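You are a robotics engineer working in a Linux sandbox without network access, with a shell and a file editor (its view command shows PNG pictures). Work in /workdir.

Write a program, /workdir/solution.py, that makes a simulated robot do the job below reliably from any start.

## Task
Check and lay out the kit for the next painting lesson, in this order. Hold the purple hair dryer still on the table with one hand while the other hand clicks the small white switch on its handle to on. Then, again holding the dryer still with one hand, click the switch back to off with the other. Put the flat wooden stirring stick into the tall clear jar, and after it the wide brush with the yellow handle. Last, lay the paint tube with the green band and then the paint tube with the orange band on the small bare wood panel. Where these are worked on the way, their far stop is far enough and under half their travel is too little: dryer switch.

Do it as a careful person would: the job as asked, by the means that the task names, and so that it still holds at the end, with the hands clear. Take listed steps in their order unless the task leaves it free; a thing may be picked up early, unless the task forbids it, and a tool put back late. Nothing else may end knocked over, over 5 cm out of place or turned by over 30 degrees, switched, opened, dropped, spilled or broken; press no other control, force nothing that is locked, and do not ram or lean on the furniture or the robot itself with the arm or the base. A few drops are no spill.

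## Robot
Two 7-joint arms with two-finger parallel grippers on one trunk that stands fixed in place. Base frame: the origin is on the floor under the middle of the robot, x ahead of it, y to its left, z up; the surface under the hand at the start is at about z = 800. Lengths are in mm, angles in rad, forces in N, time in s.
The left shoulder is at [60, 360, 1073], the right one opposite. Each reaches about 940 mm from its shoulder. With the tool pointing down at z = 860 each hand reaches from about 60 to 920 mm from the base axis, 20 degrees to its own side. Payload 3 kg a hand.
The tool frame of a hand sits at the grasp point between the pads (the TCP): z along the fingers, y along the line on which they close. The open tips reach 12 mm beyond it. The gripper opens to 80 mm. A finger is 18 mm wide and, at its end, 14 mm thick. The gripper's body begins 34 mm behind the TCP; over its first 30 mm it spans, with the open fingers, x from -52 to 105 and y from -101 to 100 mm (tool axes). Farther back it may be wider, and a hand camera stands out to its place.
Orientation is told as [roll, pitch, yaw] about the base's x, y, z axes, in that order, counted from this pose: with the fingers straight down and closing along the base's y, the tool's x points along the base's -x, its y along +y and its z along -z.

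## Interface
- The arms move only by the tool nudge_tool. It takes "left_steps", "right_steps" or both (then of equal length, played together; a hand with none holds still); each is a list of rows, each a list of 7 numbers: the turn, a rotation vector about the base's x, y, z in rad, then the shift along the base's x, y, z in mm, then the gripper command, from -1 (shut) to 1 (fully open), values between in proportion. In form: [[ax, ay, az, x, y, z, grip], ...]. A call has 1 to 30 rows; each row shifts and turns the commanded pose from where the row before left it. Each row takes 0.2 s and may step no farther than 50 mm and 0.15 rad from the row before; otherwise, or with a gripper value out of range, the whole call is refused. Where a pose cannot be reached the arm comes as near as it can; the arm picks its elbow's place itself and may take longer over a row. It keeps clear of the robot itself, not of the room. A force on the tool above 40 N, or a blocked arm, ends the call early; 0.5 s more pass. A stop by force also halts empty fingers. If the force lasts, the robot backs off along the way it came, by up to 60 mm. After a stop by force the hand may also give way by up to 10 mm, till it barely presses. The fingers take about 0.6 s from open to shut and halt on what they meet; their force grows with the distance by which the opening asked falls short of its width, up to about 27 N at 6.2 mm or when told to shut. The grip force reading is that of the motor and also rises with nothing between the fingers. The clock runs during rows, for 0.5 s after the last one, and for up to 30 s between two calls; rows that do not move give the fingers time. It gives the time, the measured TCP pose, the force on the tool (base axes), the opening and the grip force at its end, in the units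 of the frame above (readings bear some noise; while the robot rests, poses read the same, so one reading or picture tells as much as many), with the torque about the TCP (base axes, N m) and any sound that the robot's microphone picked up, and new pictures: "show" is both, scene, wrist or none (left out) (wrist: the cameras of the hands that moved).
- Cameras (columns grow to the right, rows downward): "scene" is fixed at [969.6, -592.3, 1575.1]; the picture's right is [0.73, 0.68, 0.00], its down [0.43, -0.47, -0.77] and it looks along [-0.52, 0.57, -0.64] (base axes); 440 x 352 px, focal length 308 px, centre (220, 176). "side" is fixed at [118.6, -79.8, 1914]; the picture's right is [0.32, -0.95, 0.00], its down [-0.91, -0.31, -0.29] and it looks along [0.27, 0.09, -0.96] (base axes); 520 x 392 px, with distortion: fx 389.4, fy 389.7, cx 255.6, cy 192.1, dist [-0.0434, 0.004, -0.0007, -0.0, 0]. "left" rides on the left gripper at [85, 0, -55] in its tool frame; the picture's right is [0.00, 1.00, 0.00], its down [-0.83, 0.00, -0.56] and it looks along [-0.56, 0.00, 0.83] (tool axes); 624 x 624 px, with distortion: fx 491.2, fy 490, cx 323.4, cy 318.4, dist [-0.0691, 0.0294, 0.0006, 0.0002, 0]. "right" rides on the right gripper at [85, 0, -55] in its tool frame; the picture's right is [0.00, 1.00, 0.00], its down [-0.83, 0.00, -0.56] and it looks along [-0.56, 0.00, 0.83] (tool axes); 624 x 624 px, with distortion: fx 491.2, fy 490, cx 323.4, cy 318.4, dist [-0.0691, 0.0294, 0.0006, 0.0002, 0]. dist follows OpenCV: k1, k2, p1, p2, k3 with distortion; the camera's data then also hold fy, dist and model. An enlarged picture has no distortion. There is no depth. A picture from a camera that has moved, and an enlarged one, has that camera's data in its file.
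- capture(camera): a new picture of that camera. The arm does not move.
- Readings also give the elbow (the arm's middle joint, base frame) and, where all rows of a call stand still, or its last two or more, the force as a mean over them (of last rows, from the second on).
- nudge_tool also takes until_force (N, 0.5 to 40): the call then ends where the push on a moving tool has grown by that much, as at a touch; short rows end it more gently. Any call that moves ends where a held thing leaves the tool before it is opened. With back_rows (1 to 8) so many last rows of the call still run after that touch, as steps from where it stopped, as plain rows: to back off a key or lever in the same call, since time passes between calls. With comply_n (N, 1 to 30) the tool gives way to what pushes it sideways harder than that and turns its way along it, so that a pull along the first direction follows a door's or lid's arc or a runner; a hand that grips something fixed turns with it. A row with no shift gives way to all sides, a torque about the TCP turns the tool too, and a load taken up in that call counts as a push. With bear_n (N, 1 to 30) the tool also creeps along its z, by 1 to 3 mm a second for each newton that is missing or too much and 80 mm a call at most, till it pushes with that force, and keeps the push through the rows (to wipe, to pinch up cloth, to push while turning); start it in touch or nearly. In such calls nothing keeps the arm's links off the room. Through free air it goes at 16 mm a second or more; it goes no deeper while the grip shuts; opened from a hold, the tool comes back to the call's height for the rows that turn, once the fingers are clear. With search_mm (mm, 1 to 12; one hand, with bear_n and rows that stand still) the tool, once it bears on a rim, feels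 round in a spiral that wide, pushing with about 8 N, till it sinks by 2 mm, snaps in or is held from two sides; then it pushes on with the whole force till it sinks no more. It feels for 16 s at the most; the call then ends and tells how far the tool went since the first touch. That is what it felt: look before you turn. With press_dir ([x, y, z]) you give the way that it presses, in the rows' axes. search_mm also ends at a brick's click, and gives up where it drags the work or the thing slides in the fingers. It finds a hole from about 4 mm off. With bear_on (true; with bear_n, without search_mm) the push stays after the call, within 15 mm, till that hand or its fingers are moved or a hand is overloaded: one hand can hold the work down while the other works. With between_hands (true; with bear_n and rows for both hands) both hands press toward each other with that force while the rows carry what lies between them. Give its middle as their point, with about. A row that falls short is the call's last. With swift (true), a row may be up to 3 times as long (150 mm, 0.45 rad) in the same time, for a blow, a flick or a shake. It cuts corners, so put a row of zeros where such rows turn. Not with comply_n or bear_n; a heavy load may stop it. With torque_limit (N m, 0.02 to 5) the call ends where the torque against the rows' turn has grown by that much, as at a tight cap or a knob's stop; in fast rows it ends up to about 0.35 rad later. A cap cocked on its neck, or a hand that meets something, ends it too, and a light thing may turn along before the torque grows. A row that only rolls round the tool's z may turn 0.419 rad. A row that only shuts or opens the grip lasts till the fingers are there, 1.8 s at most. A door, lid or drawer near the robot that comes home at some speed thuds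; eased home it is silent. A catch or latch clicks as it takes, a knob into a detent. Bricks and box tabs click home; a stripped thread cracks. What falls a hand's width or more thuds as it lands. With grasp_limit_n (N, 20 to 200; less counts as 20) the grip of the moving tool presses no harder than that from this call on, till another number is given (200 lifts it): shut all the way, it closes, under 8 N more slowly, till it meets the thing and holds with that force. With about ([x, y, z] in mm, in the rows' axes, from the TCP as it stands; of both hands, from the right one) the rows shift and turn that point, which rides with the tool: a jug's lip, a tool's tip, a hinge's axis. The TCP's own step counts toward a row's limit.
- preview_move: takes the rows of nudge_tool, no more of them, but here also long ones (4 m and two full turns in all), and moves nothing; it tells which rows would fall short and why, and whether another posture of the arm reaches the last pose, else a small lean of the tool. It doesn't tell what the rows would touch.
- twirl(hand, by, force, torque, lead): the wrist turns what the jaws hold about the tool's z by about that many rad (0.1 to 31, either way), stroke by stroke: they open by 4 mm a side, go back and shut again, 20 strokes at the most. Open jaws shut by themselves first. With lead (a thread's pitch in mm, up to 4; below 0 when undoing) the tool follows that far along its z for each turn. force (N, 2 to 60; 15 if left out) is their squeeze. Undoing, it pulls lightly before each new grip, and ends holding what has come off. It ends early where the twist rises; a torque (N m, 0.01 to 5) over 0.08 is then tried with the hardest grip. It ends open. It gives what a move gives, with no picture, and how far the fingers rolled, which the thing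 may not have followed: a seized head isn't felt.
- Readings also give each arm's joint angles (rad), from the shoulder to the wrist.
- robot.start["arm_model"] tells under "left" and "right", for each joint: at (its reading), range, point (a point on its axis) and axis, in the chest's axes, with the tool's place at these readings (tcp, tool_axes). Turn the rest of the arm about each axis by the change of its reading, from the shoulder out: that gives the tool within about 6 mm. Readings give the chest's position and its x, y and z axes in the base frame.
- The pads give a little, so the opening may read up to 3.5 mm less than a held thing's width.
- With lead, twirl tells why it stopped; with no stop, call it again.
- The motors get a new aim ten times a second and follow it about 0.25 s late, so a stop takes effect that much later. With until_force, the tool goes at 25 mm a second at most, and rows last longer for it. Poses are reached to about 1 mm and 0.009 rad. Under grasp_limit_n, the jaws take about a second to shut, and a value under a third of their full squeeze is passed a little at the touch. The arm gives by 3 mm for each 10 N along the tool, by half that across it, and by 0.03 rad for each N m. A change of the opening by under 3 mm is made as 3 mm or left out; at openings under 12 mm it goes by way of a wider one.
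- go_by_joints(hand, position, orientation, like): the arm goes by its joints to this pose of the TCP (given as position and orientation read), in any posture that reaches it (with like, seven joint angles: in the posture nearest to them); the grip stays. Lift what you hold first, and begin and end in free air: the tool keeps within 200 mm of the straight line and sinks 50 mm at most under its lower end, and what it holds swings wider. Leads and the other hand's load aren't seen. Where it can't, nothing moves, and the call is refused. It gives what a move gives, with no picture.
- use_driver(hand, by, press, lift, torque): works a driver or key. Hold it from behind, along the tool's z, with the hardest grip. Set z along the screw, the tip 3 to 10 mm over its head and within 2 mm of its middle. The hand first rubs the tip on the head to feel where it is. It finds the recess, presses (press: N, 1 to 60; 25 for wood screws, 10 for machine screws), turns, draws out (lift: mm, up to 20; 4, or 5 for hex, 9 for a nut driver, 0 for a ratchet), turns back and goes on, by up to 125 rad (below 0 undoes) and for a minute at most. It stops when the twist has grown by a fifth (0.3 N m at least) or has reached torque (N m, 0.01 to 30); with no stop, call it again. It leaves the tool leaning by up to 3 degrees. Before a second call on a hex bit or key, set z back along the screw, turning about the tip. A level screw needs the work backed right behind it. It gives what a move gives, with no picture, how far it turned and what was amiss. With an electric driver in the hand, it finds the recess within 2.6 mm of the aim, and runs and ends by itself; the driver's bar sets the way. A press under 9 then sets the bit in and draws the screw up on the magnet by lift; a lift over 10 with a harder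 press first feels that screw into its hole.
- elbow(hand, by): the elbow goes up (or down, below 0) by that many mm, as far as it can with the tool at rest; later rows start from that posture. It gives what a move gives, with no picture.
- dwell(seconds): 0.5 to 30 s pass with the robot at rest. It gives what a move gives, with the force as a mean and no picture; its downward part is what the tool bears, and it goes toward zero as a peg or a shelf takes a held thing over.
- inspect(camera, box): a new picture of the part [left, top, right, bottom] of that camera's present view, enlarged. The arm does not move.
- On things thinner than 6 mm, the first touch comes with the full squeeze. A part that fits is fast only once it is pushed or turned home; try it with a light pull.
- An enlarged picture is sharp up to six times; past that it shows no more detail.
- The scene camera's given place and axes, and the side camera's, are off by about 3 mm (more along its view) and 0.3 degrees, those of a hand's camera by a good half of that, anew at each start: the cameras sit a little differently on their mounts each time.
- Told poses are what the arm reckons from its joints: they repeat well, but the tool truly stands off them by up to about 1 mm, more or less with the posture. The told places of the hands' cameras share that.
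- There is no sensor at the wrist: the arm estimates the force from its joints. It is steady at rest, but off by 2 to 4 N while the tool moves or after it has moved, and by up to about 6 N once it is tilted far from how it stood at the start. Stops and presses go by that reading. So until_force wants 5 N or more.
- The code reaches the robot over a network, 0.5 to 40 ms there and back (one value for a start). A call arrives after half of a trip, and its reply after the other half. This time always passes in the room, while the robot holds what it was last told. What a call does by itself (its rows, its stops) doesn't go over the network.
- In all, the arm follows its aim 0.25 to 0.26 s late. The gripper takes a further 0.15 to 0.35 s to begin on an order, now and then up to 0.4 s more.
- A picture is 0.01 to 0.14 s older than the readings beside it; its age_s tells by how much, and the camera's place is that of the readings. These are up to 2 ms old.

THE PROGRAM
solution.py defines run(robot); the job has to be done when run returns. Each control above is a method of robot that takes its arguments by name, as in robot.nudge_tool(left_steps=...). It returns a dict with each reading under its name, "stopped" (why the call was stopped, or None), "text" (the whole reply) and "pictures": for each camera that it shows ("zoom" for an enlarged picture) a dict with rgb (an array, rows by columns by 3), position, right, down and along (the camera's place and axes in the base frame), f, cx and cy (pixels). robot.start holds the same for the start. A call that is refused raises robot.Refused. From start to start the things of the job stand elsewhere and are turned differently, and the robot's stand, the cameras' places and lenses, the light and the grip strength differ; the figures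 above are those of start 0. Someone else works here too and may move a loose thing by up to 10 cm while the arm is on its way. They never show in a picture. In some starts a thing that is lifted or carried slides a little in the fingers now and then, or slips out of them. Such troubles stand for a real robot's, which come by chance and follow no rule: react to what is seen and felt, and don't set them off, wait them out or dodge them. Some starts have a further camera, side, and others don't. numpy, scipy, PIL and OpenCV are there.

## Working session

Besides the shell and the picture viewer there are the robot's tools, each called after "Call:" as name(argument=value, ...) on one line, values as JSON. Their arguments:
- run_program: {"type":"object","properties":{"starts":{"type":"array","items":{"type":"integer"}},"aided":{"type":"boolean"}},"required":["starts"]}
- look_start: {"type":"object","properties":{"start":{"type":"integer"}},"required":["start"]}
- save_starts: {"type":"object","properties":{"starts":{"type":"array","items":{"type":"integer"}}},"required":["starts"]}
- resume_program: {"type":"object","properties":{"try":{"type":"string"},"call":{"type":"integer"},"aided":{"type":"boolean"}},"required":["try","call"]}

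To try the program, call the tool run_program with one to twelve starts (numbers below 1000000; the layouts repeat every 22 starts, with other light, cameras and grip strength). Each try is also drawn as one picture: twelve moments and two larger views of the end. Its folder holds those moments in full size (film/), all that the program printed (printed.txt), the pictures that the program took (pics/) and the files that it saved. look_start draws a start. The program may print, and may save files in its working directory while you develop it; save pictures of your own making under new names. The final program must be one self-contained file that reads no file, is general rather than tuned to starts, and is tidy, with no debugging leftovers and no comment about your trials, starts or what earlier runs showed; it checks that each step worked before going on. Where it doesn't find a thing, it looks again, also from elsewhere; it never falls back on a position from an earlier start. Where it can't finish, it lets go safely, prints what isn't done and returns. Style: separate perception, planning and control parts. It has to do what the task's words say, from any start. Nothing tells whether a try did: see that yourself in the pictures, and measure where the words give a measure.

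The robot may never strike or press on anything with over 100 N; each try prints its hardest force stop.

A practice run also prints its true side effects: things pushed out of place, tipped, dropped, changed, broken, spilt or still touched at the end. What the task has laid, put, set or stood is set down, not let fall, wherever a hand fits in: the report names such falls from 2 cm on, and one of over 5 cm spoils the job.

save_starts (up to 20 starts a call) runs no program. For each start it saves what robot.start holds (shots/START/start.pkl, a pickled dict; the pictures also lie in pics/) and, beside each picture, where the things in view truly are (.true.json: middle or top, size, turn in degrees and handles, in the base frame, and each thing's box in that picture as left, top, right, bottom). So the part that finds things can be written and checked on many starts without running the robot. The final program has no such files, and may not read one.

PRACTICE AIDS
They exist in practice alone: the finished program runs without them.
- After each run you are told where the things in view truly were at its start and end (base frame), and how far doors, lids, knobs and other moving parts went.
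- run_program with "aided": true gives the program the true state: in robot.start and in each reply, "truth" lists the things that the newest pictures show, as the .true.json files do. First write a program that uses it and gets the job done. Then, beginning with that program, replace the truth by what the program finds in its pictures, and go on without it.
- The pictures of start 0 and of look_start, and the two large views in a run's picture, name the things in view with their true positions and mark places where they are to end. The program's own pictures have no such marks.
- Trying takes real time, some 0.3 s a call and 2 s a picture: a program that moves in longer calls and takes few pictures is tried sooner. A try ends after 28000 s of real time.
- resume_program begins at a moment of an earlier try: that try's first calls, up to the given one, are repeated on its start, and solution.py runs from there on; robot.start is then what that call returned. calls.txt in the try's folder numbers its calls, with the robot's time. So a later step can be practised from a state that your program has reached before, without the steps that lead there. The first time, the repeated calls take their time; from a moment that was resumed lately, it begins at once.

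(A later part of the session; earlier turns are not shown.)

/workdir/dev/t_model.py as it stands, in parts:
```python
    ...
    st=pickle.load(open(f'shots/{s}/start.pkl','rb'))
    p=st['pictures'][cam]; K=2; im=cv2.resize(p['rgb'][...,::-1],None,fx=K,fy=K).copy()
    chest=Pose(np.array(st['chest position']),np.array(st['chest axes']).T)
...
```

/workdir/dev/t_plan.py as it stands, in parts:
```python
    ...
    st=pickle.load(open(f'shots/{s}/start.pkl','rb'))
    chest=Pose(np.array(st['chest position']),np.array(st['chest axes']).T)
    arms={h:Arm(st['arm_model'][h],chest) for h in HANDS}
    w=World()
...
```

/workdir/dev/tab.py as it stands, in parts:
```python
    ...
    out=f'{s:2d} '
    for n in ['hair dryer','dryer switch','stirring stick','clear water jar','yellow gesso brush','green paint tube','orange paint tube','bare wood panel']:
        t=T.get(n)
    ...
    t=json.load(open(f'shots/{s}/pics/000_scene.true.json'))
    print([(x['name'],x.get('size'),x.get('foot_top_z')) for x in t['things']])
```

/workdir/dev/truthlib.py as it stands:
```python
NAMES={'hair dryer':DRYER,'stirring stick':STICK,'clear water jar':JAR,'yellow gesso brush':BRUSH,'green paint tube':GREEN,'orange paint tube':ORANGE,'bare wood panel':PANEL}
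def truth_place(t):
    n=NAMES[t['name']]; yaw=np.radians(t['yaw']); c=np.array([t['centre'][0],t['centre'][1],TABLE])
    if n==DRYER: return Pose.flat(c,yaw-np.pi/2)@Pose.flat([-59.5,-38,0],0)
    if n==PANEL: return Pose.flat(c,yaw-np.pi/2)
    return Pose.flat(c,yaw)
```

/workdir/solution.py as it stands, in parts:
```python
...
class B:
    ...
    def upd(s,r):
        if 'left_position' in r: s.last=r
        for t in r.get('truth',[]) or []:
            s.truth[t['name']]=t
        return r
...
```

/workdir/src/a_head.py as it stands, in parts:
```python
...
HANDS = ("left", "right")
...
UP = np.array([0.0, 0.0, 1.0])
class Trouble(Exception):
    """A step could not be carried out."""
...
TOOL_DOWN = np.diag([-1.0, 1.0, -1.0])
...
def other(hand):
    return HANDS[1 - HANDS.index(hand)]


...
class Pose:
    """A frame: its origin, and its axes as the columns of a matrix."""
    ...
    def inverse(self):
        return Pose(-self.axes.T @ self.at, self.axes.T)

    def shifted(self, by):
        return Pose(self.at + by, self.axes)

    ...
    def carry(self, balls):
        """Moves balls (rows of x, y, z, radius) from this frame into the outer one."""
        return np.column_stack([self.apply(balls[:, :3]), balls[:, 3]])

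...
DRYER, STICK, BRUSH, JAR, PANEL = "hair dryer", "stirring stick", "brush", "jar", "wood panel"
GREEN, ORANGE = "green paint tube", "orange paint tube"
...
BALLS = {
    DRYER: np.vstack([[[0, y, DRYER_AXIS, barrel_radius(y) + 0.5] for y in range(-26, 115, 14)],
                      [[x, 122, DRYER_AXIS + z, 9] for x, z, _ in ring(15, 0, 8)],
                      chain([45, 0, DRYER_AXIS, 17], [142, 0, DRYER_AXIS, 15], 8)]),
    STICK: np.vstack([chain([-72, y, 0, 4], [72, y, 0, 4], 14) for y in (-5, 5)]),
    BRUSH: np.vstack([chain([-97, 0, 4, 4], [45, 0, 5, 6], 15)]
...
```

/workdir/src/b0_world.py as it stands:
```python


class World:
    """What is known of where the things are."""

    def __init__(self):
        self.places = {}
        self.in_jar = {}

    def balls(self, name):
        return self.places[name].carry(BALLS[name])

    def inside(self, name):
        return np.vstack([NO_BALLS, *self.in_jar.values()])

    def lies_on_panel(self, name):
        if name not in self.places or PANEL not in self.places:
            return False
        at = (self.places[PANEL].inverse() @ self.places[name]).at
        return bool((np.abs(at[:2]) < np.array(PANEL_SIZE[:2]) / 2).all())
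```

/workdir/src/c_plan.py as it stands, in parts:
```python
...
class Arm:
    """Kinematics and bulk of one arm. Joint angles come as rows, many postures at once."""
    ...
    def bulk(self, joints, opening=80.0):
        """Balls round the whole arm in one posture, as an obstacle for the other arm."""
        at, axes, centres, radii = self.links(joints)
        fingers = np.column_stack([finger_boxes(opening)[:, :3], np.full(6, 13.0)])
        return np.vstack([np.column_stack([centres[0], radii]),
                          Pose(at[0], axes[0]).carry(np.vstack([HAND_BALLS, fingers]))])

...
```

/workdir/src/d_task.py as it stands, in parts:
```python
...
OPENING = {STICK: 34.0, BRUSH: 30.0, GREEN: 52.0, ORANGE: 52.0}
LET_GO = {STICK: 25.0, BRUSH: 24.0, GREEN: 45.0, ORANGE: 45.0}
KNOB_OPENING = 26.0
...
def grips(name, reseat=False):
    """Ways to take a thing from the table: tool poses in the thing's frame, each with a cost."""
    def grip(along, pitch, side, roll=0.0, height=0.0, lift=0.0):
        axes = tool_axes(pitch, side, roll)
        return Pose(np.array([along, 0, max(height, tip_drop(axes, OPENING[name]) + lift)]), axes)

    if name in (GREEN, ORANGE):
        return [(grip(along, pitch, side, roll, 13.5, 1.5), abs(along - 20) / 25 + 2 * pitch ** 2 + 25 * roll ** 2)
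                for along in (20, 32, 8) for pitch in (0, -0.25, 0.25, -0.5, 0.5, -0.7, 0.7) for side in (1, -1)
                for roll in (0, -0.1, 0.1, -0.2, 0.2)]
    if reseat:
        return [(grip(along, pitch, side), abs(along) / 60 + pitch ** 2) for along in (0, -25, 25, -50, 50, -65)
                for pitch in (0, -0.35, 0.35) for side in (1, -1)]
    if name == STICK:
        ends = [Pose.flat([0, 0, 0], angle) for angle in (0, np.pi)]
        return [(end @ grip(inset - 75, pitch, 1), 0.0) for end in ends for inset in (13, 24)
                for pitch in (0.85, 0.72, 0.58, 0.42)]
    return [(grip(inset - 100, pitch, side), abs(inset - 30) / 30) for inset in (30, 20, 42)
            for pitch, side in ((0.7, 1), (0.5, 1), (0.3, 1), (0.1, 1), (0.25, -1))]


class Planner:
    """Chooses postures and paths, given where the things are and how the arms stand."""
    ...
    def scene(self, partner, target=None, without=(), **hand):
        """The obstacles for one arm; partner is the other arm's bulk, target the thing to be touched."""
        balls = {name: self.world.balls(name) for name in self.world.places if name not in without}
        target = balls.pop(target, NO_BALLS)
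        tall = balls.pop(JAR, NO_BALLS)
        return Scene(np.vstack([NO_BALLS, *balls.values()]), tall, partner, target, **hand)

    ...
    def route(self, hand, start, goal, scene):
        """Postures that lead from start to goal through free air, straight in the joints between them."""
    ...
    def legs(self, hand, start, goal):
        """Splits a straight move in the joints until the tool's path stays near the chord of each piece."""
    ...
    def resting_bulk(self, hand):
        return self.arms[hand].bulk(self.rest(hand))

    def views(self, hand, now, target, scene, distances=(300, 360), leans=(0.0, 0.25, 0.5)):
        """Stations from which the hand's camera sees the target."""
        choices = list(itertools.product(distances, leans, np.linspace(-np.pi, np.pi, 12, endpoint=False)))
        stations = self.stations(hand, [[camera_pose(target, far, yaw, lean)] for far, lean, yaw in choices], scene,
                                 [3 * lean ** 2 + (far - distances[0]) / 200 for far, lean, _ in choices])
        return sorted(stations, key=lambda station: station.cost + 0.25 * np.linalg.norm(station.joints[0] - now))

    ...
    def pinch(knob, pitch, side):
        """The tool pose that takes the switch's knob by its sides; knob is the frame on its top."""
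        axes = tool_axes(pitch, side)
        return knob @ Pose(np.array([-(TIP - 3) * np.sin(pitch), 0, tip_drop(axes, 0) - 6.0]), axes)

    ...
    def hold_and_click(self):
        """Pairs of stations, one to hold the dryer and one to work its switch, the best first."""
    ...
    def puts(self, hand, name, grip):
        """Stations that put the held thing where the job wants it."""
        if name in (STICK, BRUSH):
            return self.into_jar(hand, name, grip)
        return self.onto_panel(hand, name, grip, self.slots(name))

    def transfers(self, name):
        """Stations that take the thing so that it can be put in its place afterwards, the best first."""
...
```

```bash
cd /workdir; sed -i 's/for inset in (13, 24)/for inset in (10, 22)/; s/for pitch in (0.85, 0.72, 0.58, 0.42)\]/for pitch in (0.8, 0.7, 0.58, 0.42)]/' src/d_task.py
cat > src/e_ctrl.py <<'E'


# ======================================================================================
# Control
# ======================================================================================

class Driver:
    """Moves the arms and keeps their latest readings."""

    def __init__(self, robot):
        self.robot, self.state = robot, robot.start
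        self.openings = {hand: 80.0 for hand in HANDS}

    def call(self, control, **arguments):
        try:
            reply = getattr(self.robot, control)(**arguments)
        except self.robot.Refused as refusal:
            raise Trouble(f"{control} was refused: {refusal}") from refusal
        if "left_position" in reply:
            self.state = reply
        return reply

    def pose(self, hand):
        axes = Rotation.from_euler("xyz", self.state[f"{hand}_orientation"]).as_matrix() @ TOOL_DOWN
        return Pose(np.array(self.state[f"{hand}_position"]), axes)

    def joints(self, hand):
        return np.array(self.state[f"{hand}_joint angles"])

    def width(self, hand):
        return self.state[f"{hand}_gripper_width"]

    def force(self, hand):
        return np.array(self.state[f"{hand}_ft_force"])

    def rows(self, hand, rows, **options):
        """Plays rows of turn and shift with the grip as it is. Tells why they were cut short, if they were."""
        grip = float(np.clip(self.openings[hand] / 40 - 1, -1, 1))
        steps = [[*map(float, row), grip] for row in rows]
        for first in range(0, len(steps), 30):
            stopped = self.call("nudge_tool", **{f"{hand}_steps": steps[first:first + 30]}, **options)["stopped"]
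            if stopped:
                return stopped
        return None

    def slide(self, hand, goal, step=30.0, **options):
        """Moves the tool in a straight line."""
        now = self.pose(hand)
        move = np.r_[Rotation.from_matrix(goal.axes @ now.axes.T).as_rotvec(), goal.at - now.at]
        count = int(max(1, np.ceil(np.linalg.norm(move[3:]) / step), np.ceil(np.linalg.norm(move[:3]) / 0.12)))
        return self.rows(hand, [move / count] * count, **options)

    def shift(self, hand, by, step=30.0, **options):
        return self.slide(hand, self.pose(hand).shifted(by), step, **options)

    def jaws(self, hand, opening, **options):
        self.openings[hand] = opening
        self.rows(hand, [np.zeros(6)], **options)
        return self.width(hand)

    def swing(self, hand, pose, joints):
        """Moves the arm by its joints into the posture that has this tool pose."""
        orientation = Rotation.from_matrix(pose.axes @ TOOL_DOWN).as_euler("xyz")
        return self.call("go_by_joints", hand=hand, position=pose.at.tolist(), orientation=orientation.tolist(),
                         like=joints.tolist())["stopped"]
E
cat > dev/job1.py <<'E'
import pickle
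np.set_printoptions(precision=2,suppress=True,linewidth=200)
class LogDriver(Driver):
    truth={}; log=[]
    def call(self,control,**a):
        r=super().call(control,**a)
        for t in r.get('truth') or []: self.truth[t['name']]=t
        h=a.get('hand') or ('left' if 'left_steps' in a else 'right')
        self.log.append((control,a,{k:v for k,v in r.items() if k!='pictures'}))
        if 'left_position' in r:
            extra={k:v for k,v in r.items() if not k.startswith(('left','right','chest')) and k not in('text','truth','pictures','time_s','stopped')}
            print(f"  [{len(self.log)}] {r['time_s']} {control[:5]} {h} p={r[h+'_position']} F={r[h+'_ft_force']} w={r[h+'_gripper_width']} gf={r[h+'_grip_force']} {r['stopped'] or ''} {extra or ''}")
        return r
class Job:
    def __init__(s,robot):
        st=robot.start; s.d=LogDriver(robot); s.w=World()
        for t in st['truth']: s.d.truth[t['name']]=t
        chest=Pose(np.array(st['chest position']),np.array(st['chest axes']).T)
        s.arms={h:Arm(st['arm_model'][h],chest) for h in HANDS}; s.P=Planner(s.arms,s.w); s.done=set()
    def see(s,cam=None):
        if cam: s.d.call('capture',camera=cam)
        for n,t in s.d.truth.items():
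            if n in NAMES and NAMES[n] not in s.done:
                p=truth_place(t); o=s.w.places.get(NAMES[n])
                if o is not None and np.linalg.norm(o.at-p.at)>5: print('MOVED',n,o.at,p.at)
                s.w.places[NAMES[n]]=p
    def tr(s,n):
        t=s.d.truth[n]; print('TRUTH',n,{k:v for k,v in t.items() if k in('centre','yaw','tilt','now','foot_top_z')})
    def travel(s,h,q,load=None,without=()):
        sc=s.P.scene(s.arms[other(h)].bulk(s.d.joints(other(h))),without=without,load=load)
        a=s.d.joints(h); route=s.P.route(h,a,q,sc)
        if route is None: raise Trouble('no route')
        for b in route:
            for leg in s.P.legs(h,a,b):
                s.d.swing(h,s.arms[h].pose(leg),leg); e=np.abs(s.d.joints(h)-leg).max()
                if e>0.03: print('posture off',s.d.joints(h),leg)
            a=b
    def rest(s,h):
        if np.abs(s.d.joints(h)-s.P.rest(h)).max()>.1: s.travel(h,s.P.rest(h))
    def dryer(s):
        d=s.d; hold,click=s.P.hold_and_click()[0]; H,C=hold.hand,click.hand
        s.rest(C); s.travel(H,hold.joints[-1]); s.see(H)
        d.jaws(H,72); d.slide(H,hold.poses[1]); d.slide(H,hold.poses[0],15); d.jaws(H,0); s.see('scene'); s.tr('hair dryer')
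        d.jaws(C,KNOB_OPENING); s.travel(C,click.joints[-1]); s.see(C); s.tr('dryer switch')
        for direction in (-1,1):
            t=d.truth['dryer switch']; ax=s.w.places[DRYER].axes
            knob=Pose(np.array(t['centre'])+[0,0,4],ax); g=s.w.places[DRYER].inverse()@click.poses[1]
            p=s.P.pinch(knob,np.arcsin(g.axes[0,2]),np.sign(g.axes[0,0]))
            d.slide(C,p.shifted(UP*20)); d.call('capture',camera=C); d.slide(C,p,5,until_force=8); d.jaws(C,0,grasp_limit_n=20); d.call('capture',camera=C); s.tr('dryer switch')
            for k in range(5):
                d.rows(C,[np.r_[0,0,0,direction*ax[:,0]*1.5]]*2); s.tr('dryer switch')
            d.jaws(C,KNOB_OPENING); d.shift(C,UP*60); s.see(C); s.tr('dryer switch'); s.tr('hair dryer'); print(d.state['text'][-300:])
        d.slide(C,click.poses[-1]); s.rest(C)
        d.jaws(H,72); d.slide(H,hold.poses[1]); d.slide(H,hold.poses[2]); s.tr('hair dryer')
    def move(s,n):
        d=s.d; tn=[k for k,v in NAMES.items() if v==n][0]
        s.see(); pl=s.P.transfers(n)
        if not pl: print('NO PLAN',n); return
        p=pl[0]; h=p.hand; s.rest(other(h)); d.jaws(h,OPENING[n]); s.travel(h,p.joints[-1]); s.see(h); s.tr(tn)
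        g=s.w.places[n]@p.grip; print('grasp',n,g.at)
        d.slide(h,g.shifted(UP*30)); s.see(h)
        if n in(STICK,BRUSH):
            d.slide(h,g.shifted(UP*5)); d.shift(h,-UP*9,1,until_force=5)
        else: d.slide(h,g,10,until_force=10)
        d.jaws(h,0,grasp_limit_n=20 if n in(GREEN,ORANGE) else 200); s.tr(tn)
        grip=s.w.places[n].inverse()@d.pose(h)
        d.shift(h,UP*30,10); s.see(h); s.tr(tn); d.shift(h,UP*100); s.done.add(n); del s.w.places[n]
        put=s.P.puts(h,n,grip)[0]
        s.travel(h,put.joints[-1],load=grip.inverse().carry(BALLS[n])); s.see(h); s.tr(tn); o=d.pose(h)@grip.inverse(); print('expected',o.at,np.degrees(np.arcsin(o.axes[2,0])))
        d.slide(h,put.poses[1]); 
        d.slide(h,put.poses[0].shifted(UP*8)); d.slide(h,put.poses[0].shifted(-UP*(0 if n==STICK else 3)),2,until_force=5); s.see(h); d.call('capture',camera='scene'); s.tr(tn); o=d.pose(h)@grip.inverse(); print('expected',o.at,np.degrees(np.arcsin(o.axes[2,0])))
        d.jaws(h,LET_GO[n]); s.tr(tn)
        if n in(STICK,BRUSH):
            q=d.pose(h); d.shift(h,UP*50-q.axes[:,2]*40); d.shift(h,UP*60); d.jaws(h,80)
            v=s.P.views(h,d.joints(h),s.w.places[JAR].at+UP*170,s.P.scene(s.P.resting_bulk(other(h))),distances=(240,300))[0]; s.travel(h,v.joints[0])
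        else: d.shift(h,UP*100); s.w.places[n]=o
        s.see(h); s.tr(tn); s.tr('clear water jar')
def run(robot):
    j=Job(robot)
    try:
        j.see('scene'); j.see('side')
        j.dryer()
        for n in (STICK,BRUSH,GREEN,ORANGE): j.move(n)
        for h in HANDS: j.rest(h)
    finally: pickle.dump(j.d.log,open('log.pkl','wb'))
E
cat src/a_head.py src/b0_world.py src/c_plan.py src/d_task.py src/e_ctrl.py dev/truthlib.py dev/job1.py > solution.py
```

```text
(no output)
```

Call:
run_program(starts=[0], aided=true)

```text
start 0: the program ran to its end; ended at 166 s after 139 calls; force stops 0; side effects: none; picture: runs/006_start0/film.png
truly, at the start (base frame, mm): hair dryer middle [590.0, -194.0, 835.0], turned 90.0 degrees; dryer switch middle [599.0, -232.0, 855.0], slid to 0.0 (shut 0.0, open 13.0); stirring stick middle [490.0, 97.0, 801.0], turned 146.0 degrees; clear water jar middle [434.0, 282.0, 885.0], turned 23.0 degrees; yellow gesso brush middle [369.0, -176.0, 805.0], turned 10.0 degrees; green paint tube middle [324.0, -250.0, 809.0], turned 7.0 degrees; bare wood panel middle [700.0, -50.0, 804.0], turned 90.0 degrees; orange paint tube middle [777.0, -177.0, 810.0], turned -159.0 degrees
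truly, at the end (base frame, mm): hair dryer middle [591.0, -194.0, 835.0], turned 90.0 degrees; dryer switch middle [600.0, -232.0, 855.0], slid to -0.0 (shut 0.0, open 13.0); stirring stick middle [405.0, 280.0, 878.0], turned 10.0 degrees; clear water jar middle [434.0, 282.0, 885.0], turned 23.0 degrees; yellow gesso brush middle [419.0, 281.0, 898.0], turned 0.0 degrees; green paint tube middle [701.0, -80.0, 818.0], turned 180.0 degrees; bare wood panel middle [700.0, -50.0, 804.0], turned 90.0 degrees; orange paint tube middle [700.0, -20.0, 819.0], turned 0.0 degrees
truly, parts that move: dryer switch slides from 0 (shut) to 13 (open) mm: 0 at the start, 0 to 13 on the way, -0 at the end

  [120] 143.6 go_by right p=[758.2, -183.7, 943.2] F=[0.3, -0.1, -1.0] w=52.4 gf=0.0  
TRUTH orange paint tube {'centre': [777.0, -177.0, 810.0], 'yaw': -159.0, 'tilt': 7, 'foot_top_z': [789.0, 830.0]}
grasp orange paint tube [ 758.33 -184.17  813.5 ]
  [122] 145.2 nudge right p=[758.6, -184.6, 843.4] F=[0.4, -0.3, -1.5] w=52.4 gf=0.1  
  [124] 146.9 nudge right p=[758.2, -184.2, 814.0] F=[-0.3, -0.2, -0.3] w=52.4 gf=0.1  
  [125] 148.4 nudge right p=[758.2, -184.3, 813.9] F=[0.1, -0.2, -0.3] w=31.6 gf=18.0  
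TRUTH orange paint tube {'centre': [777.0, -177.0, 810.0], 'yaw': -159.0, 'tilt': 7, 'foot_top_z': [789.0, 831.0]}
  [126] 149.6 nudge right p=[757.6, -184.3, 843.2] F=[-0.2, 0.0, -2.3] w=31.6 gf=18.6  
TRUTH orange paint tube {'centre': [776.0, -177.0, 839.0], 'yaw': -159.0, 'tilt': 7, 'foot_top_z': [818.0, 860.0]}
  [128] 150.9 nudge right p=[757.4, -184.2, 943.1] F=[0.2, -1.0, -2.0] w=31.6 gf=17.9  
  [129] 155.2 go_by right p=[719.9, -19.9, 922.9] F=[0.5, -0.3, -2.0] w=31.6 gf=18.6  
TRUTH orange paint tube {'centre': [700.0, -20.0, 918.0], 'yaw': 0.0, 'tilt': 7, 'foot_top_z': [898.0, 939.0]}
expected [699.73 -19.92 909.  ] 0.0
  [131] 156.4 nudge right p=[720.2, -19.9, 853.6] F=[-1.2, 0.0, -1.1] w=31.6 gf=17.8  
  [132] 157.1 nudge right p=[720.2, -19.6, 830.9] F=[0.6, 0.2, -1.6] w=31.6 gf=18.1  
  [133] 158.8 nudge right p=[720.6, -19.9, 822.8] F=[-0.8, -0.2, -1.0] w=31.6 gf=17.4 stopped in row 6 (right hand): the force on the tool changed by as much as was asked; the commanded pose now lies on the row's line, as far along as the tool got {'stopped in row 6 (right hand)': "the force on the tool changed by as much as was asked; the commanded pose now lies on the row's line, as far along as the tool got"}
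TRUTH orange paint tube {'centre': [700.0, -20.0, 819.0], 'yaw': 0.0, 'tilt': 7, 'foot_top_z': [798.0, 839.0]}
expected [700.46 -19.89 808.86] 0.11553847830884834
  [136] 160.0 nudge right p=[720.6, -19.9, 822.8] F=[-0.9, -0.2, -0.9] w=44.5 gf=0.1  
TRUTH orange paint tube {'centre': [700.0, -20.0, 819.0], 'yaw': 0.0, 'tilt': 7, 'foot_top_z': [798.0, 839.0]}
  [137] 161.4 nudge right p=[720.3, -20.8, 922.8] F=[-0.2, -0.6, -1.2] w=44.5 gf=0.0  
TRUTH orange paint tube {'centre': [700.0, -20.0, 819.0], 'yaw': 0.0, 'tilt': 7, 'foot_top_z': [798.0, 839.0]}
TRUTH clear water jar {'centre': [434.0, 282.0, 885.0], 'yaw': 23.0, 'tilt': 0, 'foot_top_z': [800.0, 970.0]}
  [139] 165.7 go_by right p=[329.3, -370.1, 1303.6] F=[0.3, 0.1, 0.1] w=44.5 gf=0.1
```

```bash
cd /workdir; cat runs/006_start0/printed.txt | cut -c1-210
```

```text
  [3] 2.8 go_by right p=[329.5, -370.5, 1302.9] F=[0.8, -1.1, -0.9] w=79.9 gf=0.0  
  [4] 5.7 go_by left p=[523.6, -85.9, 957.0] F=[-0.7, -0.7, -2.4] w=79.9 gf=0.0  
  [6] 6.6 nudge left p=[523.8, -85.6, 957.1] F=[-0.5, 0.0, -1.7] w=72.1 gf=0.0  
  [7] 7.8 nudge left p=[524.1, -84.9, 867.8] F=[-0.2, -1.6, -1.6] w=72.1 gf=0.1  
  [8] 9.1 nudge left p=[530.4, -115.8, 834.0] F=[0.1, -1.2, -1.2] w=72.1 gf=0.1  
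  [9] 10.9 nudge left p=[530.3, -115.8, 834.0] F=[0.2, -1.2, -1.0] w=51.3 gf=26.6  
TRUTH hair dryer {'centre': [590.0, -194.0, 835.0], 'yaw': 90.0, 'tilt': 0, 'foot_top_z': [800.0, 871.0]}
  [11] 12.3 nudge right p=[330.0, -369.9, 1303.1] F=[-0.4, 0.8, -0.6] w=25.5 gf=0.1  
  [12] 16.9 go_by right p=[598.9, -231.8, 964.6] F=[0.6, 0.0, -0.8] w=25.5 gf=0.1  
TRUTH dryer switch {'centre': [599.0, -233.0, 855.0], 'now': 0.0}
  [14] 18.0 nudge right p=[598.5, -233.1, 884.0] F=[0.1, -0.8, 0.8] w=25.5 gf=0.2  
  [16] 19.4 nudge right p=[599.4, -233.5, 864.4] F=[0.8, -0.3, -1.7] w=25.5 gf=0.2  
  [17] 20.9 nudge right p=[599.2, -233.0, 864.5] F=[-0.3, -0.4, 0.3] w=11.2 gf=16.3  
TRUTH dryer switch {'centre': [599.0, -233.0, 855.0], 'now': 0.0}
  [19] 21.9 nudge right p=[596.6, -233.3, 864.8] F=[0.5, 0.3, -0.6] w=11.2 gf=16.4  
TRUTH dryer switch {'centre': [596.0, -233.0, 855.0], 'now': 1.9}
  [20] 22.8 nudge right p=[593.9, -233.1, 864.8] F=[2.2, 0.2, -1.0] w=11.2 gf=15.8  
TRUTH dryer switch {'centre': [594.0, -233.0, 855.0], 'now': 4.5}
  [21] 23.8 nudge right p=[590.8, -232.9, 864.5] F=[1.6, 0.3, -0.8] w=11.2 gf=16.6  
TRUTH dryer switch {'centre': [591.0, -233.0, 855.0], 'now': 7.7}
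  [22] 24.7 nudge right p=[587.8, -233.1, 864.7] F=[2.1, 0.7, -0.5] w=11.2 gf=16.9  
TRUTH dryer switch {'centre': [588.0, -233.0, 855.0], 'now': 10.8}
  [23] 25.6 nudge right p=[585.2, -232.8, 864.6] F=[3.1, 1.2, -0.9] w=11.2 gf=15.9  
TRUTH dryer switch {'centre': [585.0, -233.0, 855.0], 'now': 13.0}
  [24] 26.7 nudge right p=[584.8, -233.7, 864.8] F=[0.5, -0.5, -0.9] w=26.2 gf=0.1  
  [25] 27.8 nudge right p=[583.5, -233.4, 924.8] F=[0.4, 1.0, -0.9] w=26.2 gf=0.0  
TRUTH dryer switch {'centre': [586.0, -232.0, 855.0], 'now': 13.0}
TRUTH hair dryer {'centre': [590.0, -194.0, 835.0], 'yaw': 90.0, 'tilt': 0, 'foot_top_z': [800.0, 871.0]}
grip_force: 0.0
right_joint angles: [0.237, 0.18, 0.0, 2.251, -0.003, 0.709, -2.897]
right_elbow: [194.0, -328.0, 1368.9]
right joints allow a turn about the tool's z of: [5.061, -0.698]
chest position: [-0.2, 0.1, 1073.1]
chest axes: [[1.0, -0.0001, 0.0001], [0.0001, 1.0, 0.0], [-0.0001, 0.0, 1.0]]
  [27] 28.7 nudge right p=[586.5, -232.0, 884.4] F=[0.5, 0.6, -0.5] w=26.2 gf=0.1  
  [29] 30.1 nudge right p=[586.3, -232.2, 864.6] F=[-0.2, -0.8, -0.6] w=26.2 gf=0.1  
  [30] 31.6 nudge right p=[586.1, -232.4, 864.9] F=[1.2, -1.9, -0.1] w=11.2 gf=17.8  
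TRUTH dryer switch {'centre': [586.0, -232.0, 855.0], 'now': 13.0}
  [32] 32.6 nudge right p=[589.3, -231.5, 864.6] F=[-2.3, -0.9, -0.2] w=11.2 gf=17.7  
TRUTH dryer switch {'centre': [589.0, -232.0, 855.0], 'now': 11.6}
  [33] 33.5 nudge right p=[591.9, -231.9, 864.7] F=[-0.9, -1.1, 0.2] w=11.2 gf=18.1  
TRUTH dryer switch {'centre': [592.0, -232.0, 855.0], 'now': 8.5}
  [34] 34.5 nudge right p=[594.7, -232.0, 864.6] F=[-1.2, 0.2, -0.1] w=11.2 gf=18.0  
TRUTH dryer switch {'centre': [595.0, -232.0, 855.0], 'now': 5.8}
  [35] 35.4 nudge right p=[598.0, -231.9, 864.6] F=[-1.5, -1.4, -0.7] w=11.2 gf=17.6  
TRUTH dryer switch {'centre': [598.0, -232.0, 855.0], 'now': 2.6}
  [36] 36.3 nudge right p=[600.8, -231.8, 864.7] F=[-2.9, -0.3, -0.1] w=11.2 gf=17.8  
TRUTH dryer switch {'centre': [601.0, -232.0, 855.0], 'now': -0.0}
  [37] 37.5 nudge right p=[601.2, -231.5, 864.6] F=[0.0, -0.5, -1.1] w=26.2 gf=0.0  
  [38] 38.4 nudge right p=[600.5, -231.4, 924.0] F=[0.4, 0.6, -2.1] w=26.2 gf=0.2  
TRUTH dryer switch {'centre': [600.0, -232.0, 855.0], 'now': 0.0}
TRUTH hair dryer {'centre': [591.0, -194.0, 835.0], 'yaw': 90.0, 'tilt': 0, 'foot_top_z': [800.0, 871.0]}
ight_grip_force: 0.2
right_joint angles: [0.211, 0.222, 0.023, 2.194, -0.003, 0.723, -2.902]
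right_elbow: [205.9, -327.1, 1363.1]
right joints allow a turn about the tool's z of: [5.585, -0.698]
chest position: [0.1, 0.1, 1073.1]
chest axes: [[1.0, 0.0, -0.0001], [0.0, 1.0, 0.0], [0.0001, 0.0, 1.0]]
  [40] 39.4 nudge right p=[599.8, -232.5, 965.4] F=[0.1, -0.9, 0.8] w=26.2 gf=0.1  
  [41] 44.0 go_by right p=[330.4, -370.2, 1303.4] F=[-0.1, -0.1, -1.0] w=26.2 gf=0.0  
  [42] 45.1 nudge left p=[530.2, -115.8, 834.1] F=[0.1, -1.3, -1.3] w=72.1 gf=0.1  
  [43] 46.0 nudge left p=[523.9, -86.1, 867.9] F=[-1.1, -0.9, -1.9] w=72.1 gf=0.1  
  [44] 47.1 nudge left p=[524.4, -84.7, 956.7] F=[-0.3, -1.0, -1.4] w=72.1 gf=0.0  
TRUTH hair dryer {'centre': [591.0, -194.0, 835.0], 'yaw': 90.0, 'tilt': 0, 'foot_top_z': [800.0, 871.0]}
  [45] 49.3 nudge left p=[524.2, -84.7, 957.2] F=[0.0, -1.3, -2.1] w=34.3 gf=0.1  
  [46] 51.5 go_by left p=[622.3, 46.3, 973.0] F=[-0.9, -1.7, -1.6] w=34.3 gf=0.0  
  [47] 53.3 go_by left p=[544.2, 60.6, 943.2] F=[-1.3, -0.2, -2.4] w=34.3 gf=0.0  
TRUTH stirring stick {'centre': [490.0, 97.0, 801.0], 'yaw': 146.0, 'tilt': 0, 'foot_top_z': [800.0, 803.0]}
grasp stirring stick [543.89  60.65 813.23]
  [49] 54.7 nudge left p=[543.5, 60.4, 843.3] F=[-0.7, -0.7, -1.2] w=34.3 gf=0.0  
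  [51] 55.5 nudge left p=[543.6, 60.9, 818.9] F=[-1.6, -0.8, -1.4] w=34.3 gf=0.1  
  [52] 57.4 nudge left p=[543.5, 60.7, 814.8] F=[-1.9, -0.6, -1.4] w=34.3 gf=0.1 stopped in row 7 (left hand): the force on the tool changed by as much as was asked; the commanded pose now lies on the row's lin
  [53] 58.5 nudge left p=[543.6, 60.7, 814.9] F=[-1.6, -0.5, -1.9] w=15.0 gf=27.5  
TRUTH stirring stick {'centre': [490.0, 98.0, 802.0], 'yaw': 146.0, 'tilt': 0, 'foot_top_z': [800.0, 803.0]}
  [54] 59.6 nudge left p=[543.3, 60.9, 844.9] F=[-0.6, -0.3, -1.7] w=15.0 gf=26.8  
TRUTH stirring stick {'centre': [490.0, 98.0, 831.0], 'yaw': 146.0, 'tilt': 0, 'foot_top_z': [830.0, 833.0]}
  [56] 61.0 nudge left p=[544.1, 60.9, 944.8] F=[-0.5, -1.9, -2.0] w=15.0 gf=27.3  
  [57] 62.2 go_by left p=[544.2, 61.7, 1026.4] F=[-1.4, -0.6, -2.0] w=15.0 gf=27.1  
  [58] 67.1 go_by left p=[430.8, 281.9, 1215.0] F=[0.4, -1.4, -2.5] w=15.0 gf=26.9  
posture off [ 0.2  -0.13 -0.04  1.82  0.09  2.09 -2.96] [ 0.14 -0.13  0.    1.82  0.1   2.09 -2.97]
  [59] 68.1 go_by left p=[430.7, 282.2, 1135.7] F=[-1.4, -0.1, -0.9] w=15.0 gf=27.6  
posture off [ 0.2  -0.13 -0.05  2.02  0.09  1.89 -2.98] [ 0.15 -0.13  0.01  2.02  0.09  1.89 -2.99]
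TRUTH stirring stick {'centre': [426.0, 282.0, 1070.0], 'yaw': -1.0, 'tilt': 83, 'foot_top_z': [995.0, 1144.0]}
expected [ 423.78  281.9  1069.63] -83.02063831885825
  [61] 69.3 nudge left p=[428.4, 282.4, 1050.3] F=[-1.0, -0.2, -2.4] w=15.0 gf=26.7  
  [62] 70.4 nudge left p=[426.3, 281.9, 974.5] F=[-0.6, -1.2, -2.9] w=15.0 gf=27.2  
  [63] 71.9 nudge left p=[427.0, 282.1, 966.3] F=[-1.4, -0.9, -1.7] w=15.0 gf=27.5  
TRUTH stirring stick {'centre': [422.0, 282.0, 900.0], 'yaw': -1.0, 'tilt': 83, 'foot_top_z': [826.0, 975.0]}
expected [420.08 281.8  900.23] -83.02063831885825
  [66] 73.2 nudge left p=[427.1, 282.1, 966.3] F=[-1.3, -0.9, -1.7] w=24.8 gf=0.1  
TRUTH stirring stick {'centre': [406.0, 280.0, 878.0], 'yaw': 10.0, 'tilt': 79, 'foot_top_z': [804.0, 952.0]}
  [67] 74.3 nudge left p=[451.6, 282.2, 1048.7] F=[-0.8, -0.3, -2.6] w=24.8 gf=0.1  
  [68] 75.2 nudge left p=[451.7, 282.2, 1109.0] F=[-1.3, 0.1, -2.0] w=24.8 gf=0.1  
  [69] 76.7 nudge left p=[451.5, 282.2, 1108.9] F=[-1.3, 0.1, -1.7] w=79.9 gf=0.1  
  [70] 79.8 go_by left p=[413.6, 247.4, 1116.7] F=[0.5, -0.7, -0.4] w=79.9 gf=0.0  
TRUTH stirring stick {'centre': [405.0, 280.0, 878.0], 'yaw': 11.0, 'tilt': 79, 'foot_top_z': [804.0, 952.0]}
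TRUTH clear water jar {'centre': [434.0, 282.0, 885.0], 'yaw': 23.0, 'tilt': 0, 'foot_top_z': [800.0, 970.0]}
  [72] 81.2 nudge left p=[414.1, 247.4, 1116.7] F=[0.6, -0.6, -0.6] w=30.3 gf=0.0  
  [73] 83.5 go_by left p=[300.0, -188.3, 942.9] F=[0.1, -0.2, -0.7] w=30.3 gf=0.0  
TRUTH yellow gesso brush {'centre': [369.0, -176.0, 805.0], 'yaw': 10.0, 'tilt': 1, 'foot_top_z': [799.0, 811.0]}
grasp brush [ 300.06 -188.16  812.89]
  [75] 84.9 nudge left p=[300.9, -188.0, 843.6] F=[-1.0, 0.6, -0.2] w=30.3 gf=0.1  
  [77] 85.6 nudge left p=[299.3, -188.8, 817.6] F=[-1.2, 0.3, -0.1] w=30.3 gf=0.1  
  [78] 87.4 nudge left p=[299.6, -188.7, 814.2] F=[-0.3, -0.3, 0.5] w=30.3 gf=0.0 stopped in row 6 (left hand): the force on the tool changed by as much as was asked; the commanded pose now lies on the row's li
  [79] 88.5 nudge left p=[299.6, -188.7, 814.2] F=[-0.2, -0.1, 0.7] w=7.1 gf=27.5  
TRUTH yellow gesso brush {'centre': [369.0, -176.0, 805.0], 'yaw': 10.0, 'tilt': 1, 'foot_top_z': [799.0, 811.0]}
  [80] 89.6 nudge left p=[299.1, -188.3, 844.2] F=[0.2, 0.4, -1.5] w=7.1 gf=27.5  
TRUTH yellow gesso brush {'centre': [369.0, -176.0, 835.0], 'yaw': 10.0, 'tilt': 1, 'foot_top_z': [829.0, 841.0]}
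  [82] 91.0 nudge left p=[299.5, -187.7, 944.0] F=[-0.5, -0.4, -0.7] w=7.1 gf=27.2  
  [83] 94.8 go_by left p=[401.4, 281.6, 1243.1] F=[-0.8, -0.2, -3.7] w=7.1 gf=27.5  
posture off [ 0.56  0.01 -0.44  1.68  0.17  2.46 -2.95] [ 0.12  0.01  0.01  1.68  0.17  2.46 -2.95]
  [84] 96.3 go_by left p=[401.4, 282.0, 1162.4] F=[-1.4, 0.1, -3.7] w=7.1 gf=26.7  
posture off [ 0.55  0.01 -0.42  1.88  0.15  2.26 -2.99] [ 0.12  0.01  0.01  1.88  0.15  2.26 -2.98]
TRUTH yellow gesso brush {'centre': [410.0, 282.0, 1092.0], 'yaw': -1.0, 'tilt': 76, 'foot_top_z': [994.0, 1191.0]}
expected [ 405.29  282.23 1090.54] -75.51995656272203
  [86] 97.7 nudge left p=[411.0, 280.9, 1069.5] F=[-2.3, -0.3, -3.5] w=7.1 gf=26.8  
  [87] 98.8 nudge left p=[421.5, 281.7, 984.4] F=[-0.3, -0.3, -2.6] w=7.1 gf=26.8  
  [88] 100.5 nudge left p=[421.3, 281.5, 971.3] F=[-1.2, -0.3, -2.0] w=7.1 gf=26.6  
TRUTH yellow gesso brush {'centre': [430.0, 282.0, 901.0], 'yaw': -1.0, 'tilt': 76, 'foot_top_z': [803.0, 1000.0]}
expected [425.19 281.68 899.44] -75.5201041513676
  [91] 101.7 nudge left p=[421.3, 281.5, 971.4] F=[-1.1, -0.3, -1.9] w=24.1 gf=0.1  
TRUTH yellow gesso brush {'centre': [419.0, 281.0, 898.0], 'yaw': 0.0, 'tilt': 70, 'foot_top_z': [802.0, 994.0]}
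  [92] 102.8 nudge left p=[455.7, 282.6, 1042.3] F=[-0.6, -0.1, -2.8] w=24.1 gf=0.0  
  [93] 103.8 nudge left p=[455.5, 282.1, 1103.2] F=[-0.5, -0.7, -3.3] w=24.1 gf=0.0  
  [94] 105.3 nudge left p=[455.5, 282.2, 1102.7] F=[-0.2, -1.2, -2.7] w=79.6 gf=0.0  
  [95] 109.0 go_by left p=[434.1, 242.2, 1116.5] F=[-0.7, -0.6, -0.5] w=79.6 gf=0.1  
posture off [ 0.55 -0.34 -0.    2.32 -0.5   1.51 -0.89] [ 0.59 -0.33 -0.04  2.32 -0.51  1.51 -0.89]
TRUTH yellow gesso brush {'centre': [419.0, 281.0, 898.0], 'yaw': 0.0, 'tilt': 70, 'foot_top_z': [802.0, 994.0]}
TRUTH clear water jar {'centre': [434.0, 282.0, 885.0], 'yaw': 23.0, 'tilt': 0, 'foot_top_z': [800.0, 970.0]}
  [97] 110.5 nudge left p=[434.1, 242.2, 1116.5] F=[-0.7, -0.6, -0.5] w=51.7 gf=0.0  
  [98] 114.1 go_by left p=[343.9, -247.7, 943.7] F=[0.3, -0.7, -0.2] w=51.7 gf=0.0  
TRUTH green paint tube {'centre': [324.0, -250.0, 809.0], 'yaw': 7.0, 'tilt': 8, 'foot_top_z': [787.0, 831.0]}
grasp green paint tube [ 343.85 -247.56  813.5 ]
  [100] 115.5 nudge left p=[343.9, -247.4, 843.2] F=[-0.2, -1.6, -0.5] w=51.7 gf=0.1  
  [102] 117.3 nudge left p=[343.9, -248.2, 812.7] F=[-0.2, 0.2, -0.6] w=51.7 gf=0.0  
  [103] 119.3 nudge left p=[343.8, -248.1, 813.3] F=[-0.6, 0.0, -0.6] w=34.3 gf=16.1  
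TRUTH green paint tube {'centre': [324.0, -250.0, 809.0], 'yaw': 7.0, 'tilt': 8, 'foot_top_z': [787.0, 831.0]}
  [104] 120.4 nudge left p=[344.0, -247.6, 842.9] F=[-0.8, 0.2, -1.2] w=34.3 gf=15.8  
TRUTH green paint tube {'centre': [324.0, -250.0, 838.0], 'yaw': 7.0, 'tilt': 8, 'foot_top_z': [816.0, 860.0]}
  [106] 121.8 nudge left p=[343.8, -247.6, 942.8] F=[-0.3, 0.1, -1.1] w=34.3 gf=16.2  
  [107] 127.6 go_by left p=[680.4, -80.2, 922.6] F=[-0.2, -0.8, -1.0] w=34.3 gf=15.7  
posture off [ 0.59  0.84  0.04  1.18 -0.04  1.12 -2.51] [ 0.62  0.84  0.    1.18  0.    1.12 -2.52]
TRUTH green paint tube {'centre': [702.0, -80.0, 918.0], 'yaw': 180.0, 'tilt': 8, 'foot_top_z': [896.0, 940.0]}
expected [700.28 -80.67 909.3 ] 0.0005233808262043647
  [109] 128.8 nudge left p=[680.1, -80.9, 853.1] F=[-0.3, -0.5, -1.1] w=34.3 gf=16.0  
  [110] 129.5 nudge left p=[680.2, -80.6, 829.3] F=[-0.4, 0.0, -0.8] w=34.3 gf=16.3  
  [111] 131.5 nudge left p=[680.2, -80.7, 822.5] F=[-0.2, -0.7, 0.1] w=34.3 gf=16.2 stopped in row 6 (left hand): the force on the tool changed by as much as was asked; the commanded pose now lies on the row's 
TRUTH green paint tube {'centre': [701.0, -80.0, 818.0], 'yaw': 180.0, 'tilt': 8, 'foot_top_z': [796.0, 840.0]}
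expected [700.15 -81.26 809.3 ] -0.2866877725285025
  [114] 132.7 nudge left p=[680.2, -80.7, 822.5] F=[0.0, -0.9, -0.4] w=45.2 gf=0.0  
TRUTH green paint tube {'centre': [701.0, -80.0, 818.0], 'yaw': 180.0, 'tilt': 8, 'foot_top_z': [796.0, 840.0]}
  [115] 134.2 nudge left p=[679.9, -80.0, 922.9] F=[-1.4, -0.2, -1.0] w=45.2 gf=0.1  
TRUTH green paint tube {'centre': [701.0, -80.0, 818.0], 'yaw': 180.0, 'tilt': 8, 'foot_top_z': [796.0, 840.0]}
TRUTH clear water jar {'centre': [434.0, 282.0, 885.0], 'yaw': 23.0, 'tilt': 0, 'foot_top_z': [800.0, 970.0]}
  [117] 137.0 go_by left p=[600.5, 197.7, 1216.7] F=[-1.4, -0.7, -1.0] w=45.2 gf=0.1  
posture off [ 0.3   0.    0.    1.69 -0.03  1.44 -1.27] [ 0.26  0.01  0.04  1.69 -0.03  1.45 -1.27]
  [118] 139.3 go_by left p=[329.5, 369.8, 1303.5] F=[0.2, 0.2, -0.1] w=45.2 gf=0.1  
  [119] 140.5 nudge right p=[330.0, -369.5, 1303.2] F=[0.3, -0.2, -0.3] w=52.4 gf=0.0  
  [120] 143.6 go_by right p=[758.2, -183.7, 943.2] F=[0.3, -0.1, -1.0] w=52.4 gf=0.0  
TRUTH orange paint tube {'centre': [777.0, -177.0, 810.0], 'yaw': -159.0, 'tilt': 7, 'foot_top_z': [789.0, 830.0]}
grasp orange paint tube [ 758.33 -184.17  813.5 ]
  [122] 145.2 nudge right p=[758.6, -184.6, 843.4] F=[0.4, -0.3, -1.5] w=52.4 gf=0.1  
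  [124] 146.9 nudge right p=[758.2, -184.2, 814.0] F=[-0.3, -0.2, -0.3] w=52.4 gf=0.1  
  [125] 148.4 nudge right p=[758.2, -184.3, 813.9] F=[0.1, -0.2, -0.3] w=31.6 gf=18.0  
TRUTH orange paint tube {'centre': [777.0, -177.0, 810.0], 'yaw': -159.0, 'tilt': 7, 'foot_top_z': [789.0, 831.0]}
  [126] 149.6 nudge right p=[757.6, -184.3, 843.2] F=[-0.2, 0.0, -2.3] w=31.6 gf=18.6  
TRUTH orange paint tube {'centre': [776.0, -177.0, 839.0], 'yaw': -159.0, 'tilt': 7, 'foot_top_z': [818.0, 860.0]}
  [128] 150.9 nudge right p=[757.4, -184.2, 943.1] F=[0.2, -1.0, -2.0] w=31.6 gf=17.9  
  [129] 155.2 go_by right p=[719.9, -19.9, 922.9] F=[0.5, -0.3, -2.0] w=31.6 gf=18.6  
TRUTH orange paint tube {'centre': [700.0, -20.0, 918.0], 'yaw': 0.0, 'tilt': 7, 'foot_top_z': [898.0, 939.0]}
expected [699.73 -19.92 909.  ] 0.0
  [131] 156.4 nudge right p=[720.2, -19.9, 853.6] F=[-1.2, 0.0, -1.1] w=31.6 gf=17.8  
  [132] 157.1 nudge right p=[720.2, -19.6, 830.9] F=[0.6, 0.2, -1.6] w=31.6 gf=18.1  
  [133] 158.8 nudge right p=[720.6, -19.9, 822.8] F=[-0.8, -0.2, -1.0] w=31.6 gf=17.4 stopped in row 6 (right hand): the force on the tool changed by as much as was asked; the commanded pose now lies on the row
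TRUTH orange paint tube {'centre': [700.0, -20.0, 819.0], 'yaw': 0.0, 'tilt': 7, 'foot_top_z': [798.0, 839.0]}
expected [700.46 -19.89 808.86] 0.11553847830884834
  [136] 160.0 nudge right p=[720.6, -19.9, 822.8] F=[-0.9, -0.2, -0.9] w=44.5 gf=0.1  
TRUTH orange paint tube {'centre': [700.0, -20.0, 819.0], 'yaw': 0.0, 'tilt': 7, 'foot_top_z': [798.0, 839.0]}
  [137] 161.4 nudge right p=[720.3, -20.8, 922.8] F=[-0.2, -0.6, -1.2] w=44.5 gf=0.0  
TRUTH orange paint tube {'centre': [700.0, -20.0, 819.0], 'yaw': 0.0, 'tilt': 7, 'foot_top_z': [798.0, 839.0]}
TRUTH clear water jar {'centre': [434.0, 282.0, 885.0], 'yaw': 23.0, 'tilt': 0, 'foot_top_z': [800.0, 970.0]}
  [139] 165.7 go_by right p=[329.3, -370.1, 1303.6] F=[0.3, 0.1, 0.1] w=44.5 gf=0.1  
```

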